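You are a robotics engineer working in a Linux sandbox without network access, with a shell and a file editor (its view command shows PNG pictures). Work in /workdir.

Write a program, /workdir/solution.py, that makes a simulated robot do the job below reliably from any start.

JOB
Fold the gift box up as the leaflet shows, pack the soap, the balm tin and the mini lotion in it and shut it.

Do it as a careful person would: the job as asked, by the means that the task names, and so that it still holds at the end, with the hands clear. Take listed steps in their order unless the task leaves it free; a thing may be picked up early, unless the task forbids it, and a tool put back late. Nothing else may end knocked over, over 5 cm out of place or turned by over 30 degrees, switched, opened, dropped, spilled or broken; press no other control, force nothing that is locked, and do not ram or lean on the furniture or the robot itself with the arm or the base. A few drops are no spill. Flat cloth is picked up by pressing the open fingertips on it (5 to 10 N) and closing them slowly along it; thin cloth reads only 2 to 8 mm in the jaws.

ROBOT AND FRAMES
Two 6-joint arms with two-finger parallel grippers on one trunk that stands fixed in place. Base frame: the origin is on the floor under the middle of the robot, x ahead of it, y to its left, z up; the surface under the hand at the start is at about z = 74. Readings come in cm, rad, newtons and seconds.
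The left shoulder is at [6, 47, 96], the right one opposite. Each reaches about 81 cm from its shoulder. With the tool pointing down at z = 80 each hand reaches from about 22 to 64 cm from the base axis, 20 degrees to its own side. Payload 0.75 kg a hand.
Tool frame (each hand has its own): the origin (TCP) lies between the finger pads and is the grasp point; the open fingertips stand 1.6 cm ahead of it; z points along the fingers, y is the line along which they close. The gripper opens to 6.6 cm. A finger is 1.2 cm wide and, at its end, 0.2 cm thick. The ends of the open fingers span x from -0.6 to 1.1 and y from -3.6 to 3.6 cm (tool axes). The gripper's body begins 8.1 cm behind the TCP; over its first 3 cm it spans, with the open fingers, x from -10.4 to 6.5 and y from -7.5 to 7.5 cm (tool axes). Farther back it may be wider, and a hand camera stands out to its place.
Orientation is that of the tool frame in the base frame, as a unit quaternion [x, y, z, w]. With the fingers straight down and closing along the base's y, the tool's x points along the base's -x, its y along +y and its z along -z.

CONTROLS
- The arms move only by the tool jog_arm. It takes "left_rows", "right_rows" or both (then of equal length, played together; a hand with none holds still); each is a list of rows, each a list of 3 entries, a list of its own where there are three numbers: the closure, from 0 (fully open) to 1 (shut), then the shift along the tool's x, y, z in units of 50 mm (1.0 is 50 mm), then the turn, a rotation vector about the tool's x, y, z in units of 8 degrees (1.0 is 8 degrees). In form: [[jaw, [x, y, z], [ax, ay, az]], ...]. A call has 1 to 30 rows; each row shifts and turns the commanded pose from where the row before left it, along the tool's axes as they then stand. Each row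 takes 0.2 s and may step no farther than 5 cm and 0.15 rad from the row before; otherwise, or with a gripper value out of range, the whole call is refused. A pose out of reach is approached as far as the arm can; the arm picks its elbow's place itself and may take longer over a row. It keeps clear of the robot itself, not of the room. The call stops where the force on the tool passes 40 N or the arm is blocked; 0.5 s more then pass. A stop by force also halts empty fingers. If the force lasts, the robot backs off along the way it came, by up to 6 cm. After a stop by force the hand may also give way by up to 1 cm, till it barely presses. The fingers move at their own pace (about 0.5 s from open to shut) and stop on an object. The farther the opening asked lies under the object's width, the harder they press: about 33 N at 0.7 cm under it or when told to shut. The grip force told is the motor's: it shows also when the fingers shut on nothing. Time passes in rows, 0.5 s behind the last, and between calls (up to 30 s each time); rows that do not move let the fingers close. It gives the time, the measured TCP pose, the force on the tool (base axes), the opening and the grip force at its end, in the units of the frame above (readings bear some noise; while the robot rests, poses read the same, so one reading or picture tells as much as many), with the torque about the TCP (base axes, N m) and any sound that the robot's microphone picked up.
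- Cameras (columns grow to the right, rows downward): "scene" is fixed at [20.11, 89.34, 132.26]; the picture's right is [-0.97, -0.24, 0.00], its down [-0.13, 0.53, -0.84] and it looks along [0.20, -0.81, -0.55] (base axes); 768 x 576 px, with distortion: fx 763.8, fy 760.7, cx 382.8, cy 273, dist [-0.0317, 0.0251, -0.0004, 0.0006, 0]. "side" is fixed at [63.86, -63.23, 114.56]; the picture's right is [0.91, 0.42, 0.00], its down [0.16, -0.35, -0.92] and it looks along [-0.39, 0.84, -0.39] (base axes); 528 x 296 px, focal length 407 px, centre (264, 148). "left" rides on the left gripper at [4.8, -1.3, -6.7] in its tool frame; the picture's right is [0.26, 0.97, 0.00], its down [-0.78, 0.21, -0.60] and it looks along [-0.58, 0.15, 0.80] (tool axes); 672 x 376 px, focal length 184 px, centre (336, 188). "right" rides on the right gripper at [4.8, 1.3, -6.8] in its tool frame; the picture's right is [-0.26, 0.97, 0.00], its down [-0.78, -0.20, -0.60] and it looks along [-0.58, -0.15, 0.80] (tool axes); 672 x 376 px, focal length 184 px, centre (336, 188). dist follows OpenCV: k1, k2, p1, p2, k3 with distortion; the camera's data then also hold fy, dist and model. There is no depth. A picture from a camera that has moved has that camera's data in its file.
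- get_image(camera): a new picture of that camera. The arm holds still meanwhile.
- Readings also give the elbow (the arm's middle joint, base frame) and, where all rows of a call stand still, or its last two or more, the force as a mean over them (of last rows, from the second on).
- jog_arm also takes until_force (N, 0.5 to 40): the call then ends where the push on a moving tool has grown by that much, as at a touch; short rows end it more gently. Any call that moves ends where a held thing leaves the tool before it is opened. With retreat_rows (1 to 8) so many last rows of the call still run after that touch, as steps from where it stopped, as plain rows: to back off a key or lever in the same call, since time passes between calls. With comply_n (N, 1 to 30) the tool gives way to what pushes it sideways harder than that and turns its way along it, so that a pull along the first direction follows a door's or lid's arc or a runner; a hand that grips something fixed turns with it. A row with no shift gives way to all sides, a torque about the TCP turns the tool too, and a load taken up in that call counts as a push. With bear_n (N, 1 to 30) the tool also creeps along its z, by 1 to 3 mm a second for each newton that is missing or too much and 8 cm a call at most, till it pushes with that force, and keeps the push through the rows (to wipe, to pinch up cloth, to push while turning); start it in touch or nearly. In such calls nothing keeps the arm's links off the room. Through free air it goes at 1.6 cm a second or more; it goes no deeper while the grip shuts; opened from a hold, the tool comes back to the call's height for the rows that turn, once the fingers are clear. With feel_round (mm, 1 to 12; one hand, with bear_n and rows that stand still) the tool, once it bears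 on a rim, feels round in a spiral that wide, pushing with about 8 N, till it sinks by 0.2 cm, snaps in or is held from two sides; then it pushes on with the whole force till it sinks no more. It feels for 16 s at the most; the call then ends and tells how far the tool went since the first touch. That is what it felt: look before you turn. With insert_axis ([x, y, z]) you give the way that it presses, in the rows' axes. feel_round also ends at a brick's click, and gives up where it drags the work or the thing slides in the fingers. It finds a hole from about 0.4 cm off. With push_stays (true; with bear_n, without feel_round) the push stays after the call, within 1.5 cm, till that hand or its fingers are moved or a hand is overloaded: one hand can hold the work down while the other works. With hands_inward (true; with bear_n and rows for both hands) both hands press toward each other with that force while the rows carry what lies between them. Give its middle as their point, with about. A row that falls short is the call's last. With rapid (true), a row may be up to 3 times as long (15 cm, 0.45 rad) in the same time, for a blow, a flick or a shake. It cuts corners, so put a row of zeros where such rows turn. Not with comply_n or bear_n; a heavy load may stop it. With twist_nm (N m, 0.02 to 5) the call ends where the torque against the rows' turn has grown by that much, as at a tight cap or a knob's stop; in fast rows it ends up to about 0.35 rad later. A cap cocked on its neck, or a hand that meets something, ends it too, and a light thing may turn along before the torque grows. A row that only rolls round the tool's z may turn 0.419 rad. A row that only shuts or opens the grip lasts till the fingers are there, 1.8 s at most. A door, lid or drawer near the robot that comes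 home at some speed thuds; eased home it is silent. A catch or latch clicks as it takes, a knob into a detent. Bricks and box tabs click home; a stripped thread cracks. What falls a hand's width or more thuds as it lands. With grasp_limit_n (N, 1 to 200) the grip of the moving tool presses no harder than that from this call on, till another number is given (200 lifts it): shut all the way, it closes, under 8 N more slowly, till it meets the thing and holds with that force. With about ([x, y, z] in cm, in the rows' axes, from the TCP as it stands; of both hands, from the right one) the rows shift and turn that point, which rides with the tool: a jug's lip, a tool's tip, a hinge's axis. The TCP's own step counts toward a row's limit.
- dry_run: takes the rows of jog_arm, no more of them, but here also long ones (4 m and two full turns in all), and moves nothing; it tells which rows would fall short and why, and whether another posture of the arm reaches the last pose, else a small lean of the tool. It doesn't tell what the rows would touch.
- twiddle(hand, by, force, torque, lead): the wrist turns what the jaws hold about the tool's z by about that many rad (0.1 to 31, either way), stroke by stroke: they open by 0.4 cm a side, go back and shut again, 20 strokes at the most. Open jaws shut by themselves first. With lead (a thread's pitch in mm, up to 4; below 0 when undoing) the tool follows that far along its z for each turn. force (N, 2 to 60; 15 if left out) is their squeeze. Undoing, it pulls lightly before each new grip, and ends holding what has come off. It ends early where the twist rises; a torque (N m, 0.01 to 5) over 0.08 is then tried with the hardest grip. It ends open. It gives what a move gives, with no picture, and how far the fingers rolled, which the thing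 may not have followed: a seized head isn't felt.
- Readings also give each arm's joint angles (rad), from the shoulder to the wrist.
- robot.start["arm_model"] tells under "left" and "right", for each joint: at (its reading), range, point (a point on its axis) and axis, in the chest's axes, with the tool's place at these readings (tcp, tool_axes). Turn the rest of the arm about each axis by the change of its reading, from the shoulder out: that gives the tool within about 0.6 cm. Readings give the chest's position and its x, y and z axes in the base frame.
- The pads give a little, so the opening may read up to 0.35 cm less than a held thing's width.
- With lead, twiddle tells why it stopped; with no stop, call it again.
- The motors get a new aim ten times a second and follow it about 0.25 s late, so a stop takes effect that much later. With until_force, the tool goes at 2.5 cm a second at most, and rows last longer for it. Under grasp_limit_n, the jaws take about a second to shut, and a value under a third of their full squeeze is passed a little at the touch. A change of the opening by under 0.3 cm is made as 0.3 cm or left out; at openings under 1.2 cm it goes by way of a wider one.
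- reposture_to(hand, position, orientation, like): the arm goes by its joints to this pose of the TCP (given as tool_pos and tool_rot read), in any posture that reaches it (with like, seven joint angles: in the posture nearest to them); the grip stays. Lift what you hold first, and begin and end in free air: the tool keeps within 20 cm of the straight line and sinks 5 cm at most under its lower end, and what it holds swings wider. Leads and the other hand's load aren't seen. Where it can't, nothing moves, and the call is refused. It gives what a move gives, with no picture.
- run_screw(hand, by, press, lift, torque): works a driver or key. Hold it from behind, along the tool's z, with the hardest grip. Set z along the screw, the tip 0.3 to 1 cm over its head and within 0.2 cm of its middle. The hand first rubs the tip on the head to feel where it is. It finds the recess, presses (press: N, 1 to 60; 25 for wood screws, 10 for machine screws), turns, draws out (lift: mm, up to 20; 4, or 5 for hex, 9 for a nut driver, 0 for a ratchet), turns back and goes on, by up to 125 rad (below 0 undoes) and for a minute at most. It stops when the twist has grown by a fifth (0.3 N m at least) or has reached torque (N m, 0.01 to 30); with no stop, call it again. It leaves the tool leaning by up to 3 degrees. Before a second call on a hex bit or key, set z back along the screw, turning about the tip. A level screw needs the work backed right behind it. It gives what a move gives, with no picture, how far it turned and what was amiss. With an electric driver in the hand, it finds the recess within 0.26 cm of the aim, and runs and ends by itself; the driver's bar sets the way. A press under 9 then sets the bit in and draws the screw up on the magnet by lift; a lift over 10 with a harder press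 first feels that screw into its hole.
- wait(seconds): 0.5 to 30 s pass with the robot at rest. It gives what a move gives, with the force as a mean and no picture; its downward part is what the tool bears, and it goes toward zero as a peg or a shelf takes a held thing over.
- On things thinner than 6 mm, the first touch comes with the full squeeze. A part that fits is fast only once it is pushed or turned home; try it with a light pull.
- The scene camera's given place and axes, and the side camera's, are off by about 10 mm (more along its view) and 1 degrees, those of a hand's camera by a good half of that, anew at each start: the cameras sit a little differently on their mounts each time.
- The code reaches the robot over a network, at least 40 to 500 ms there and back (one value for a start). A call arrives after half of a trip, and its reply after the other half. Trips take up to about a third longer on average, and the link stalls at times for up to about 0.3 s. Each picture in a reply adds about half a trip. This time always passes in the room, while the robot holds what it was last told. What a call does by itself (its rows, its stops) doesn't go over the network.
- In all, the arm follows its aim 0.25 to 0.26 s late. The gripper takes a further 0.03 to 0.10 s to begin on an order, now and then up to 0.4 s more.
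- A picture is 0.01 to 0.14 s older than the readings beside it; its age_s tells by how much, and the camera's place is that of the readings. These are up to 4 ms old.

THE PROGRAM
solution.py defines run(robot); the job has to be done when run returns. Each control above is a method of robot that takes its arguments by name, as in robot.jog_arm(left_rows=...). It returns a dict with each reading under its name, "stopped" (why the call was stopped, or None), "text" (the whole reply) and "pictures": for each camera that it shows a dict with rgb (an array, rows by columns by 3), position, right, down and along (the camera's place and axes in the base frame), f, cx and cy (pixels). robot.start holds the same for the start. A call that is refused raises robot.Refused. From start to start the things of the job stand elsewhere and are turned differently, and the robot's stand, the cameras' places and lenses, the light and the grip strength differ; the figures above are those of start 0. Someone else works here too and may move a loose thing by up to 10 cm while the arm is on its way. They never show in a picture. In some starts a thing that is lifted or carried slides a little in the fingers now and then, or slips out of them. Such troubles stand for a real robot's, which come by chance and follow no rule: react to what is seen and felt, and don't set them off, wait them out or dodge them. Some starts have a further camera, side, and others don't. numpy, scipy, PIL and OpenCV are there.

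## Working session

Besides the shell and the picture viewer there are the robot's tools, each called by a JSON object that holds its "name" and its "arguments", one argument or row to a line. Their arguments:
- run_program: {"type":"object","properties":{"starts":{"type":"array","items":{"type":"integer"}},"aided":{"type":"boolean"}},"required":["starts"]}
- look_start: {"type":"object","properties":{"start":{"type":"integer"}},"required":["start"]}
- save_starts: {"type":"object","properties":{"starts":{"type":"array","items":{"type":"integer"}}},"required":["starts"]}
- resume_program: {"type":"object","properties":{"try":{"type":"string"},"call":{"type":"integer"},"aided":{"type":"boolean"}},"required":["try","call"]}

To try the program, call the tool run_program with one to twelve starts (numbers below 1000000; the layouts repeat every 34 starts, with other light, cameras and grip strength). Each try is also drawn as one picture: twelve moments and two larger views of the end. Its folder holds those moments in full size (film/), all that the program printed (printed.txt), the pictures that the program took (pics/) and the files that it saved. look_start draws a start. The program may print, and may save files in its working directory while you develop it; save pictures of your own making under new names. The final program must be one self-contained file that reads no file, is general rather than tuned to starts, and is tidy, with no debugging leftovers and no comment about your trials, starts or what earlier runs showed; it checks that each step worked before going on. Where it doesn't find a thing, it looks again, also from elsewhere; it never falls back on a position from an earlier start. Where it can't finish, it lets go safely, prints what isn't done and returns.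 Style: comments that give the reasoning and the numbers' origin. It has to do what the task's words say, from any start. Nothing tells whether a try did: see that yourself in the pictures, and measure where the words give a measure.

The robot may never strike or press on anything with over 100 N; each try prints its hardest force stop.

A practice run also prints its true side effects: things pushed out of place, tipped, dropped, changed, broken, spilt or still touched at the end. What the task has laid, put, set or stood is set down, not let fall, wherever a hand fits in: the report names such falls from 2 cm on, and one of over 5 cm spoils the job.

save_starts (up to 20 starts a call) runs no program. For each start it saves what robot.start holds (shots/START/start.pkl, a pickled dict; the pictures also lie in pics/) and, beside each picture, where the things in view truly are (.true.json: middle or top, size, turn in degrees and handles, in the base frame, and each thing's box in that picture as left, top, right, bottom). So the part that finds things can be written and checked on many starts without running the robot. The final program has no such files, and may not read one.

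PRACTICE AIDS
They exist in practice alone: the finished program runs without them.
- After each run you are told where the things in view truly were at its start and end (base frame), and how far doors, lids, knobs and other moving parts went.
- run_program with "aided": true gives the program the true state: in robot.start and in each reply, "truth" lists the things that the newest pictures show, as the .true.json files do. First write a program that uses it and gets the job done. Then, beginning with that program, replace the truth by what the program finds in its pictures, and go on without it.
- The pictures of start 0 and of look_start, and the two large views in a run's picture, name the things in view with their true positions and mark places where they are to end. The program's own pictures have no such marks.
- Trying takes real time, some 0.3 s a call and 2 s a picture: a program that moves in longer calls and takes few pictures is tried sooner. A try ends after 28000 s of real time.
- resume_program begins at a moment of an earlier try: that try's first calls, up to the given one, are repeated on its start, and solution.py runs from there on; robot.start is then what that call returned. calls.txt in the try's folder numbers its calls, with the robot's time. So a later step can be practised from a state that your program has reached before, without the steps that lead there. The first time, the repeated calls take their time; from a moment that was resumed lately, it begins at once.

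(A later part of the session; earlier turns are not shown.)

View /workdir/pics/s.png

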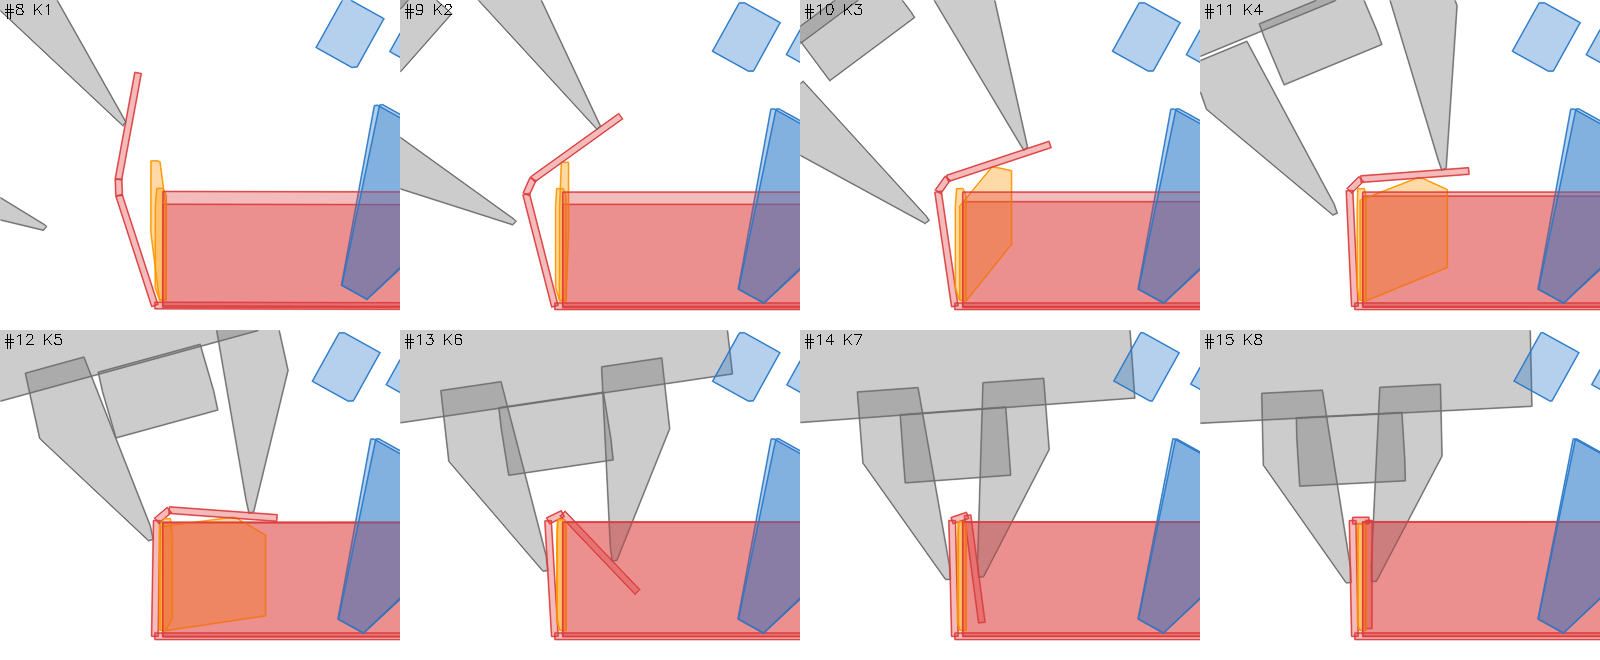

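```bash
cd /workdir; ls; ls dev; cat dev/mini.py
```

```text
dev
pics
runs
shots
solution.py
start0
L
a4.py
a5.py
a6.py
a7.py
a8.py
cal1.py
cal2.py
camfit.py
e1.py
e10.py
e11.py
e12.py
e13.py
e14.py
e15.py
e16.py
e17.py
e18.py
e19.py
e2.py
e20.py
e21.py
e3.py
e4.py
e5.py
e6.py
e7.py
e8.py
e9.py
geom.py
geom2.py
grid.py
kin.py
leaf.py
lib0.py
lib1.py
lib2.py
lib3.py
maps.py
mini.py
mk.sh
mock.py
p2.py
p3.py
p4.py
p5.py
p6.py
prim.py
sim.py
t
vis.py
"""planar hand against a fixed box: fast search for the front roll"""
import sys; sys.path.insert(0,'/workdir/dev')
from sim import *
KEEP=[n for n in PAN if 'lid' not in n and 'back' not in n]
cosd=lambda a:math.cos(math.radians(a)); sind=lambda a:math.sin(math.radians(a))
def build(mu):
    meshes=[]
    def mesh(n,P): meshes.append(f'<mesh name="{n}" vertex="{S(np.array(P)/100)}"/>')
    def body(n):
        par,o,ax,ln,poly=PAN[n]; mesh(n,[(x,y,z) for x,y in poly for z in(-T,T)])
        j='' if par is None else f'<joint name="{n}" pos="{S(V(*o,0)/100)}" axis="{ax[0]} {ax[1]} 0" range="-2 185" stiffness="{.0155*ln}" damping="{.0155*ln*.02}" frictionloss="{.0155*ln*.07}" armature="2e-5" solreffriction=".004 1" solimpfriction=".99 .999 .001"/>'
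        return f'<body name="{n}" pos="0 0 {T/100 if par is None else 0}">{j}<geom name="{n}" type="mesh" mesh="{n}" density="200" friction="{mu[1]}"/>'+''.join(body(k) for k in KEEP if PAN[k][0]==n)+'</body>'
    for g in(-1,1): mesh(f'f{g}',[(sx*(.6+.315*h),g*y,h) for h in(0,7.3) for sx in(-1,1) for y in(.105*h,.2+.424*h)])
    fing=''.join(f'<body gravcomp="1"><joint name="f{g}" type="slide" axis="0 {g} 0" damping="150" armature="1" range="0 .033"/><geom name="finger{g}" type="mesh" mesh="f{g}" mass=".02" friction="{mu[0]}"/></body>' for g in(-1,1))
    hand=f'<body name="hand" gravcomp="1"><joint name="y" type="slide" axis="0 1 0" damping="60"/><joint name="z" type="slide" axis="0 0 1" damping="60"/><joint name="r" axis="1 0 0" damping="3" armature=".02"/><inertial pos="0 0 0" mass="1" diaginertia=".001 .001 .001"/>{fing}</body>'
    act='<position joint="y" kp="900"/><position joint="z" kp="700"/><position joint="r" kp="50"/>'+''.join(f'<position joint="f{g}" kp="9400" forcerange="-33 33"/>' for g in(-1,1))
    ex=''.join(f'<exclude body1="base" body2="{n}"/>' for n in KEEP if PAN[n][0]=='base')
    return mujoco.MjModel.from_xml_string(f'<mujoco><option timestep=".002" integrator="implicitfast" cone="elliptic" impratio="10"><flag multiccd="enable"/></option><default><geom solref=".004 1" solimp=".99 .999 .001"/></default><asset>{"".join(meshes)}</asset><worldbody><geom name="table" type="plane" size="2 2 1" friction=".4"/>{body("base")}{hand}</worldbody><contact>{ex}</contact><actuator>{act}</actuator><equality><joint joint1="f1" joint2="f-1" solref=".004 1"/></equality></mujoco>')
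def point(a1,psi,r,out=.135):
    u=lambda a:V(-cosd(a),sind(a)); n=lambda a:V(-sind(a),-cosd(a))
    return V(-6.9,.135)+4.82*u(a1)+.68*u(a1+psi/2)+r*u(a1+psi)+out*n(a1+psi)
def trial(keys,mu=(.35,.35),wall=(62,128),ear=110,fw=50,top=0,off=(0,0),show=None,dt=.5):
    """keys: (Y,z of the leading tip's inner corner, lean, opening, Fy, Fz)"""
    m=build(mu); d=mujoco.MjData(m); H=KEEP[1:]; hi=np.array([m.joint(n).qposadr[0] for n in H])
    for n in H:
        v=ear if 'ear' in n else wall if 'side' in n else fw if n=='front wall' else top
        now,mx=v if isinstance(v,tuple) else (max(0,.55*v-5.5),v); i=m.joint(n).qposadr[0]; d.qpos[i]=math.radians(now); m.qpos_spring[i]=math.radians(max(0,.55*mx-10))
    def ctrl(k):
        Y,z,lam,w,fy,fz=k; return V((Y+off[0]-w/2*cosd(lam))/100+fy/900,(z+off[1]-w/2*sind(lam))/100+fz/700,math.radians(lam),w/200,w/200)
    keys=np.array(keys,float); i0=m.joint('y').qposadr[0]; d.qpos[i0:i0+5]=d.ctrl[:]=ctrl(keys[0]); A=lambda n:math.degrees(d.qpos[m.joint(n).qposadr[0]]); worst=0; ims=[]; rows=[]
    for a,b in zip(keys,keys[1:]):
        n=int(dt/.02)
        for i in range(1,n+6):
            d.ctrl[:]=ctrl(a+(b-a)*min(1,i/n)); mujoco.mj_step(m,d,10); m.qpos_spring[hi]=np.maximum(m.qpos_spring[hi],.55*d.qpos[hi]-math.radians(10)); worst=max(worst,A('left front ear'))
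        rows.append('%d/%d e%d s%d F%d'%(A('front wall'),A('wall top')+A('inner wall'),A('left front ear'),A('left side'),np.hypot(*d.actuator_force[:2])))
        if show:
            im=np.full((260,266,3),255,np.uint8)
            for g in range(1,m.ngeom):
                k=m.geom_dataid[g]; P=(d.geom_xpos[g]+m.mesh_vert[m.mesh_vertadr[k]:m.mesh_vertadr[k]+m.mesh_vertnum[k]]@d.geom_xmat[g].reshape(3,3).T)*100; nm=m.geom(g).name
                cv2.polylines(im,[cv2.convexHull((np.c_[(P[:,1]+15)*18,250-P[:,2]*18]*8).astype(np.int32))],True,(0,150,255) if 'ear' in nm else (60,60,220) if nm in PAN else (90,90,90),1,cv2.LINE_AA,3)
            cv2.putText(im,rows[-1],(3,14),0,.45,(0,0,0),1); ims.append(im)
    if show: ims+=[ims[0]*0+255]*(-len(ims)%6); cv2.imwrite('/workdir/pics/s.png',np.vstack([np.hstack(ims[i:i+6]) for i in range(0,len(ims),6)]))
    return A('wall top')+A('inner wall')>165 and A('left front ear')<100 and A('front wall')>80,worst,rows
def path(conf,r=3.8):
    keys=[(-18,1.6,50,0,0,0),(-16,2.2,50,0,0,0)]
    for a1,psi,lam,w,F in conf:
        p=point(a1,psi,r); a=a1+psi; keys.append((*(p-(.2*V(cosd(lam),sind(lam)) if a<130 else 0)),lam,w,F*sind(a),F*cosd(a)))
    return keys
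if __name__=='__main__':
    K=path([(35,6,50,0,1.2),(48,25,45,0,2.2),(55,45,45,0,3),(56,70,45,1,4),(56,95,42,3,5.5),(60,115,30,5,7),(68,135,18,4.6,7),(80,160,8,2.9,6),(90,180,0,1,4)])
    for mu in((.35,.35),(.6,.6),(1,.4)):
        for e in(100,125,170): print(mu,e,*trial(K,mu,ear=e,show=mu[0]==.35 and e==100))
```

```bash
cd /workdir; cat dev/lib3.py; cat dev/p6.py
```

```text
import numpy as np, cv2, pickle, math
from scipy.spatial.transform import Rotation as Rot
np.set_printoptions(precision=2, suppress=True, linewidth=200)
V=lambda *a:np.array(a,float)
def unit(v):
    v=np.asarray(v,float); return v/np.linalg.norm(v)
def frame(z,x):
    z=unit(z); x=np.asarray(x,float); x=unit(x-z*(x@z)); return np.column_stack([x,np.cross(z,x),z])
def framey(z,y):
    z=unit(z); y=np.asarray(y,float); y=unit(y-z*(y@z)); return np.column_stack([np.cross(y,z),y,z])
def rz(deg): return Rz(math.radians(deg))
def rot(ax,deg): return cv2.Rodrigues(unit(ax)*math.radians(deg))[0]
cosd=lambda a:math.cos(math.radians(a)); sind=lambda a:math.sin(math.radians(a))
EX,EY,EZ=np.eye(3)
_log=open('log.txt','w')
def log(*a): print(*a,file=_log,flush=True)
#KIN
#VIS
HALF=V(.0028,.013,.007,.0045,.003,.0055)
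STIFF=V(88,250,220,50,80,15)
TIP=V(.25,0,1.6)
class Stuck(Exception): pass
def sag(q): return V(0,-.023-.028*(math.sin(q[1]+A1)-.6),-.0065,0,-.003,0)
def lean(lx,ly,x=None,y=None):
    z=-unit(V(math.tan(math.radians(lx)),math.tan(math.radians(ly)),1))
    return frame(z,x) if x is not None else framey(z,y)
def corner(R,side=None,w=6.6):
    x=.25+.6*np.clip(-R[2,0]*5,-1,1)
    return V(x,0 if side is None else np.sign(R[:,1]@side)*w/2,1.6)
class Arm:
    def __init__(s,h,rd,world):
        s.h=h; s.world=world; s.read(rd); s.bias=np.zeros(6); s.sync(); s.qc=s.q+sag(s.q); s.jaw=max(0,min(1,1-s.w/6.6)); s.rows=[]; s.P=TIP
    def errors(s): i=World.AT[s.h]; return s.world.x[i:i+6],s.world.x[i+6:i+9]
    def pose(s,q): dq,dp=s.errors(); p,R=fk(s.h,q+dq); return p+dp,R
    @property
    def goal(s): return s.pose(s.qd)
    @property
    def here(s): return s.pose(s.q)
    def sync(s): s.qd=s.q.copy(); s.qc=s.q.copy(); s.play=np.zeros(6); s.force=np.zeros(3)
    def rebase(s): s.qd=s.q.copy()
    def read(s,rd): s.q=joints(s.h,rd); s.w=rd[s.h+'_gripper_width']; s.F=V(*rd[s.h+'_contact_force'])
    def solve(s,p,R):
        dq,dp=s.errors(); q=ik(s.h,p-dp,R)
        if q is None: raise Stuck(f'the {s.h} hand cannot reach {p}')
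        return q-dq
    def aim(s,q):
        s.play=np.clip(s.play+(q-s.qd)/0.002,-1,1); s.qd=q; p,R,J=fk(s.h,q,True)
        qc=q+sag(q)+s.bias+HALF*s.play+J.T@np.r_[s.force/100,np.cross(R@s.P/100,s.force)]/STIFF
        p0,Ra=fk(s.h,s.qc); p1,Rb=fk(s.h,qc); s.qc=qc; w=Rot.from_matrix(Ra.T@Rb).as_rotvec()
        n=int(max(np.linalg.norm(p1-p0)/4.9,np.linalg.norm(w)/.148))+1
        for i in range(n): s.rows.append([float(s.jaw),((Ra@turn(w*i/n)).T@(p1-p0)/5/n).tolist(),(w/n/math.radians(8)).tolist()])
    def line(s,tip,R,P,jaw=None,force=(0,0,0),step=2.5,n=None):
        p0,Ra=s.goal; t0=p0+Ra@P; s.P=P; f0=s.force; f1=np.asarray(force,float); j0=s.jaw; j1=j0 if jaw is None else jaw
        w=Rot.from_matrix(Ra.T@R).as_rotvec()
        n=n or max(1,int(math.ceil(max(np.linalg.norm(tip-t0)/step,np.linalg.norm(w)/.13,np.linalg.norm(f1-f0)/5))))
        for i in range(1,n+1):
            u=i/n; Ri=Ra@turn(w*u); s.force=f0+(f1-f0)*u; s.jaw=j0+(j1-j0)*u
            s.aim(s.solve(t0+(tip-t0)*u-Ri@P,Ri))
    def travel(s,tip,R,P,jaw=None):
        """by the joints, so that the wrist never winds up; the tip is kept on the straight line's height"""
        qa,qb=s.qd,s.solve(tip-R@P,R); p,Ra=s.goal; ta=p+Ra@P; s.P=P; s.force=np.zeros(3); s.jaw=s.jaw if jaw is None else jaw
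        n=int(max(np.linalg.norm(tip-ta)/4,np.abs(qb-qa).max()/.14))+1
        for i in range(1,n+1):
            q=qa+(qb-qa)*i/n; p,Ri=s.pose(q); dz=ta[2]+(tip[2]-ta[2])*i/n-(p+Ri@P)[2]
            if dz>0: q[1]-=dz/np.linalg.norm((p-SH[s.h])[:2])
            s.aim(q)
    def learn(s):
        if np.linalg.norm(s.here[0]-s.goal[0])<3: s.bias+=(s.qd-s.q)*np.where(np.abs(s.play)>.9,1,.5)
SHORT=lambda n:'gw' if n=='far wing' else ''.join(w[0] for w in n.split())
class Bot:
    def __init__(s,robot):
        s.r=robot; s.last=robot.start if 'left_joint angles' in robot.start else {**robot.wait(seconds=.5),**robot.start}; s.W=World(s.last); s.L,s.R=[Arm(h,s.last,s.W) for h in ('left','right')]; s.T={}; s.upd(s.last); s.calls=0; s.adopt(); s.t0=None
    def upd(s,r):
        for t in r.get('truth',[]) or []: s.T[t['name'].replace('gift box ','').replace('right','far').replace('left','near').replace('lid wing','wing').replace('tuck ','').replace('lid flap','flap')]=t
    def adopt(s): s.c,s.B=s.W.c,rz(s.W.yaw)
    def ang(s): return ' '.join(f"{SHORT(n)}={t['now']:.0f}" for n,t in sorted(s.T.items()) if 'now' in t and abs(t['now'])>2.5)
    def to(s,A,q,R=None,P=None,F=(0,0,0),**k):
        """queue a straight move of tool point P to q; all in the box frame"""
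        A.line(s.c+s.B@np.asarray(q,float),A.goal[1] if R is None else s.B@R,A.P if P is None else P,force=s.B@np.asarray(F,float),**k)
    def at(s,A,P=None): p,R=A.goal; return (p+R@(A.P if P is None else P)-s.c)@s.B
    def now(s,A,P=None): p,R=A.here; return (p+R@(A.P if P is None else P)-s.c)@s.B
    def go(s,tag=None,learn=False,**kw):
        arms=[A for A in (s.L,s.R) if A.rows]
        if not arms: return
        n=max(len(A.rows) for A in arms)
        rows={A.h+'_rows':A.rows+[[A.jaw,[0,0,0],[0,0,0]]]*(n-len(A.rows)) for A in arms}
        for A in arms: A.rows=[]
        for i in range(0,n,30):
            s.last=s.r.jog_arm(**{k:r[i:i+30] for k,r in rows.items()},**kw); s.calls+=1
            odd=s.last['stopped'] or 'out of reach' in s.last['text']
            if odd: break
        s.upd(s.last)
        for A in (s.L,s.R): A.read(s.last)
        if tag is not None or odd: s.show(arms,tag)
        for A in (s.L,s.R):
            if s.last['stopped'] and (A in arms or 'force' in s.last['stopped']) or A.h+' hand out of reach' in s.last['text']:
                A.sync()
                if 'left the tool' in s.last['text']: A.qc+=sag(A.q)+A.bias
            elif learn and not odd and A in arms: A.learn()
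        return not odd
    def truth(s):
        if 'gift box' not in s.T: return ''
        b=s.T['gift box']; e=V(*b['centre'][:2],b['yaw'])-V(*s.c[:2],math.degrees(math.atan2(s.B[1,0],s.B[0,0])))
        if s.t0 is not None: e-=s.t0
        return ','.join(f'{x:.1f}' for x in e)+(f" T{b['tilt']}" if b['tilt'] else '')+' '+s.ang()
    def show(s,arms,tag):
        f=lambda v,d=1:','.join(f'{x:.{d}f}' for x in v); out=f"#{s.calls} {tag}"
        for a in arms: out+=f" {a.h[0]} {f(s.now(a))} e {f(s.now(a)-s.at(a))} F {f(a.F@s.B,0)}"+(f" w{a.w:.1f}" if .2<a.w<6.4 else '')
        snd=[l for l in s.last['text'].split('\n') if l and not l.startswith(('t:','left_','right_','chest','left joints','right joints','stops so'))]
        log(out,'|',s.truth(),str(snd)[:400] if snd else '')
    def see(s,name,reaches=(14,9,6,4,3,2),sweeps=()):
        r=s.r.get_image(camera=name); s.calls+=1; s.upd(r); W=s.W; cam=W.view(name,r)
        for a in sweeps: W.sweep(cam,*a)
        n=W.fit(cam,reaches); s.adopt()
        if not W.tuning or not n: log(f"#{s.calls} see {name} n{n} {W.share:.2f}",' '.join(f'{SHORT(h)}={W.angle(h):.0f}' for h in HINGES if abs(W.angle(h))>2.5),'|',s.truth())
        pickle.dump((W.x,W.P,W.mount,W.tuning,[(A.bias,A.qd,A.qc,A.play,A.force,A.jaw,A.P) for A in(s.L,s.R)],s.t0,s.T),open(f'w{s.calls}.pkl','wb'))
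        return n
    def up(s,A,z=9):
        q=s.at(A,TIP)
        if A.force.any(): s.to(A,q,P=TIP); s.to(A,q+EZ*.4,n=2)
        s.to(A,(q[0],q[1],max(z,q[2])),P=TIP)
    def over(s,A,q,R,P,jaw,z=9):
        s.up(A,z); a=s.at(A,TIP)
        if A is s.L and a[0]*q[0]<-9 and min(a[1],q[1])<4: A.travel(s.c+s.B@V(0,6,z),s.B@R,P,jaw)
        A.travel(s.c+s.B@V(q[0],q[1],max(z,q[2]+1.5)),s.B@R,P,jaw); s.to(A,(q[0],q[1],q[2]+1.5)); s.go(learn=True)
        s.to(A,q); s.go(learn=True)
    def toward(s,A,q,deg=None):
        d=SH[A.h]-s.c-s.B@V(*q); d[2]=0; D=np.linalg.norm(d); d=unit(d)@s.B
        deg=np.interp(D,[50,58,65,70,75],[0,15,28,40,50]) if deg is None else deg
        return frame(-EZ*cosd(deg)-d*sind(deg),d)
    def hold(s,A,x,y,R,F=16):
        s.over(A,(x,y,1.1),R,corner(R),1); s.to(A,(x,y,.27),F=(0,0,-F)); s.go('hold')
    def park(s,A,z=12):
        s.up(A,z); A.travel(V(32,40 if A is s.L else -22,98),frame([0,0,-1],[-1,0,0]),TIP); s.go(learn=True)
    def survey(s):
        W=s.W; wide=(50,36,24,16,10,6,4,3,2)
        if not W.find_blank(W.view('scene',s.last)): raise Stuck('no blank')
        for h in('left','right'): W.fit(W.view(h,s.last),wide)
        s.adopt(); s.park(s.R)
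        for A,poses in((s.L,[(40,20,90,0,0,180),(44,16,82,10,25,270),(32,14,84,-7,36,270),(34,20,81,0,30,180),(38,30,84,0,20,90),(48,18,84,-15,-10,20),(42,32,82,15,-10,90),(48,24,82,-20,0,180)]),
                       (s.R,[(36,0,90,0,-15,180),(40,8,82,-25,-30,200),(38,10,82,-15,-42,270),(42,6,86,-5,-40,270),(30,4,81,12,-25,270),(36,6,84,-15,-25,100),(40,4,84,-30,-10,180),(32,8,82,0,-35,180)])):
            for i,(x,y,z,lx,ly,hd) in enumerate(poses):
                A.travel(V(x,y,z),lean(lx,ly,x=rz(hd)@EX),TIP,0); s.go(learn=True); s.see(A.h,wide if i<3 else wide[3:])
            s.park(A)
        s.see('scene'); W.tuning=False
        if 'gift box' in s.T: b=s.T['gift box']; s.t0=V(*b['centre'][:2],0)-V(*s.c[:2],0)
        log('cal',np.degrees(W.x[:6]).round(1),W.x[6:12],np.degrees(W.x[15:21]).round(1),W.x[21:27],s.t0)
    def restore(s,path):
        W=s.W; W.x,W.P,W.mount,W.tuning,arms,s.t0,T=pickle.load(open(path,'rb')); s.T={**T,**s.T}; s.adopt(); s.calls=int(path.split('/w')[-1][:-4])
        for A,a in zip((s.L,s.R),arms): A.bias,A.qd,A.qc,A.play,A.force,A.jaw,A.P=a
def wall_arc(b,A,o,u):
    """moves on a circle about the hinge through o: angle, radius, push toward the hinge, push round it"""
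    def arc(a,r,fr,fn,**k): b.to(A,o+u*r*cosd(a)+EZ*(r*sind(a)+.14*(1-cosd(a))),F=u*(-fr*cosd(a)-fn*sind(a))+EZ*(-fr*sind(a)+fn*cosd(a)),**k)
    return arc
class Job(Bot):
    def drag(s,x,y,yaw,F=7):
        pts={s.L:V(0,12,.27),s.R:min([V(-11,-9,.27),V(-6,-14.5,.27)],key=lambda q:np.linalg.norm(s.c+s.B@q-SH['right']))}
        for A,q in pts.items():
            R=s.toward(A,q); s.over(A,q+EZ*.8,R,corner(R),1)
        for A,q in pts.items(): s.to(A,q,F=(0,0,-F))
        s.go('press')
        c0,y0=s.c.copy(),s.W.yaw; c1=V(x,y,TABLE); n=int(max(np.linalg.norm(c1-c0),abs(yaw-y0)/5))+1
        for i in range(1,n+1):
            s.c=c0+(c1-c0)*i/n; s.B=rz(y0+(yaw-y0)*i/n)
            for A,q in pts.items(): s.to(A,q,s.toward(A,q),F=(0,0,-F),n=1)
        s.go('drag')
        for A,q in pts.items(): s.to(A,q+EZ*2)
        s.up(s.L,10); s.go('off'); s.W.moved(2,8,c1,yaw); s.see('left',(30,20,12,8,5,3,2))
    def check(s,cam,cm=.5,deg=2,**folds):
        s.W.moved(cm,deg); sweeps=[]
        for n,(a,spread,*span) in folds.items():
            n=n.replace('_',' '); s.W.fold(n,a,spread)
            if span: sweeps.append((n,np.arange(span[0],span[1]+1,spread)))
        return s.see(cam,(14,9,6,4,3,2),sweeps)
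    def butt(s,A,R,o,u,L,F,w=6.6):
        q=o+u*(L+.45); s.over(A,q+EZ*.7,R,corner(R,u,w),1-w/6.6,z=2.5 if np.linalg.norm(s.at(A)-q)<8 else 9)
        s.to(A,q-EZ*.15,F=-EZ*2); s.go()
        for extra in(1.2,.8,.8):
            gap=(s.now(A)-o)@u-L
            if gap<-.03 and extra<1: break
            q=s.at(A); q[2]=max(q[2],s.now(A)[2]-.05)
            s.to(A,q,F=-u*F-EZ*3,jaw=1-max(1.5,A.w-2*max(gap,0)-extra)/6.6,n=4); s.go(); A.P=corner(R,u,A.w); s.show([A],'butt')
        A.rebase(); h=s.now(A)-u*L
        return h,wall_arc(s,A,h,u)
    def brace(s,A,F):
        s.to(A,s.at(A),F=V(F[0],F[1],(A.force)[2]),n=3)
    def nudge(s,A,R,o,u,L,top,F=11,fn=1.2,w=6.6):
        h,arc=s.butt(A,R,o,u,L,5,w); rise=0; other=s.L if A is s.R else s.R; s.brace(other,u*F*.5); arc(0,L,F*.7,-3,n=1)
        while rise<L*math.radians(top)-.01:
            rise=min(rise+.1+.4*min(rise,.8),L*math.radians(top)); arc(math.degrees(rise/L),L,F*min(1,.7+rise*.3),min(fn*(1+rise/3),rise*10-2),n=1)
        s.go('lift'); held=np.linalg.norm(s.now(A)-h)>L-.8; rest=max(3,.55*top-4)
        s.brace(other,(0,0)); arc(rest,L,F*.4,0,n=4); arc(rest,L+.9,0,0,jaw=1-w/6.6,P=corner(R,u,w),n=3); s.go('free')
        return held
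    def side(s,name,R,y1,y2):
        sg=1 if name=='far_side' else -1; L=4.76; need=lambda a:.355*(.45*a+14); A=s.L; u=EX*sg; top=24
        for i in range(8):
            held=s.nudge(A,R,V(sg*8.65,y1,0),u,L,top); s.check('left',**{name:(4,3)})
            if not held: top=max(14,top-5); continue
            if top<17: top+=10; continue
            arc=wall_arc(s,A,V(sg*8.65,y2,0),u)
            arc(0,L+.9,0,0); s.go(); arc(0,L-.5,2,0)
            for a,r in((10,4.3),(20,4.1),(30,3.9),(40,3.7),(55,3.6),(68,3.6)): arc(a,r,3*(a<35),need(a)/4.5)
            s.go('scoop'); s.check('left',**{name:(65,8,0,80)})
            if s.W.angle(name.replace('_',' '))>45: break
            s.up(A,7); arc(45,9,0,0)
        arc=wall_arc(s,A,V(sg*8.65,y2,0),u)
        arc(80,3.6,0,need(80)/4,jaw=.55,P=corner(R,u,3),n=3)
        for a in range(92,141,12): arc(a,3.7,0,need(a)/3.8)
        s.go('over')
        for a in range(125,60,-15): arc(a,4,0,max(0,(a-70)/10))
        arc(62,6.4,0,0); s.up(A,9); s.go('rest'); s.check('left',**{name:(69,8)})
    def ear(s,A,sg,e,R):
        z=2.4; M=V(sg,e,1); inner=V(.25,-np.sign(R[0,1])*sg*3,1.6)
        s.over(A,M*V(12.8,11,z),R,TIP,1)
        for x,y,fx,fy in((10.4,11,-.5,0),(8.6,10.6,-1,-.5),(7.2,9.7,-1,-1.5),(6.3,8.5,0,-2.5)): s.to(A,M*V(x,y,z),F=M*V(fx,fy,0),step=1.2)
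        s.to(A,M*V(5.7,8.2,z),P=inner,jaw=1-6/6.6,F=M*V(0,-2,0),n=8); s.go('ear80')
        s.to(A,M*V(5.6,5.5,z),F=M*V(.7,-2.5,0),step=1.5); s.to(A,M*V(5.9,3.4,z),F=M*V(1,-1.5,0),step=1.5); s.go('ear120')
        s.to(A,M*V(9,3.2,z),P=TIP,jaw=1-1.35/6.6,n=6); s.go('pinch')
        s.to(A,M*V(8.6,5.6,z),jaw=0,n=5); s.to(A,M*V(8.6,8.4,z+.5)); s.to(A,M*V(8.6,9,8.5)); s.go('rest')
    def grip_wall(s,q,R):
        A=s.L; s.over(A,q+EX*np.sign(q[0])*.9,R,TIP,0); s.to(A,q,jaw=.8,n=4); s.to(A,q,jaw=1,n=3); s.go('grip')
    def tilt_front(s,top=56):
        A=s.L; R=lean(0,32,x=-EY); o=V(0,-6.9,.135); q=V(-8.65,2,1.8); s.grip_wall(q,R)
        def swing(a): Q=rot(EX,a); s.to(A,o+Q@(q-o),Q@R,n=1)
        for a in np.linspace(0,top,10)[1:]: swing(a)
        s.go('tilt')
        for a in np.linspace(top,0,10)[1:]: swing(a)
        s.to(A,q,F=-EZ*6); s.go('down')
    def front_up(s):
        A=s.R; R=lean(-5,-28,x=-EY); s.up(A,4); s.to(A,(0,-20,4),R,corner(R)); s.to(A,(0,-20,7)); s.go('back'); s.check('right',1,3,front_wall=(15,6),near_side=(88,3))
        s.to(A,(-2,-18.8,2)); s.go(learn=True); s.to(A,(-2,-18.3,.6)); s.go('behind'); R=lean(-10,-40,x=-EY)
        for y,z,f in((-16.5,.7,0),(-14.7,1.6,1),(-12.5,2.6,2),(-10.5,3.1,3),(-8.3,3.1,4)): s.to(A,(-2,y,z),R if z>2 else None,F=EY*f)
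        s.go('up')
        for y,z in((-10,3.3),(-13,3.5),(-17,5),(-19,9)): s.to(A,(-2,y,z))
        s.go('rest')
    def carry(s,A,x,y,yaw):
        q=s.at(A); R=s.B.T@A.goal[1]; s.to(A,q,n=1); s.c=V(x,y,TABLE); s.B=rz(yaw); s.to(A,q,R,step=1.5); s.to(A,q,F=-EZ*8); s.go('carry'); s.W.moved(1.5,5,s.c,yaw)
    def roll(s,X=0,dy=0,keys=None):
        A=s.R
        def key(low,high,gam,fy=0,fz=0,**k):
            d=V(0,*high)-V(0,*low); w=np.linalg.norm(d); y=d/w; R=framey(-(cosd(gam)*V(0,-y[2],y[1])-sind(gam)*EX),y)
            return dict(q=(X,high[0]+dy,high[1]),R=R,P=corner(R,EY,w),F=(0,fy,fz),jaw=1-w/6.6,**k)
        k=key((-16,4.2),(-15.2,5),10); s.over(A,(X,-19,9),k['R'],k['P'],k['jaw'],z=7); s.W.fold('front wall',38,8); s.see('right',(30,20,12,8,5,3,2)); s.to(A,**k); s.go(learn=True)
        s.to(A,**key((-12.8,4),(-12,4.8),10,1))
        for i,k in enumerate(keys or(((-11.4,3.6),(-8.2,7.9),5,2,0),((-8.6,3.5),(-5.2,7.4),5,3,-2),((-8,3.4),(-4.2,6.3),10,2,-5),((-7.8,3.2),(-3.7,4.9),16,0,-8),((-7.6,2.2),(-4,3.1),20,0,-8),((-7.5,1.5),(-5.2,1.8),22,0,-5),((-7.2,1.4),(-6.2,1.45),22,0,-2))):
            s.to(A,**key(*k,n=4)); s.go(f'K{i+1}')
        s.to(A,s.at(A),jaw=1,n=3); s.go('K8')
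```

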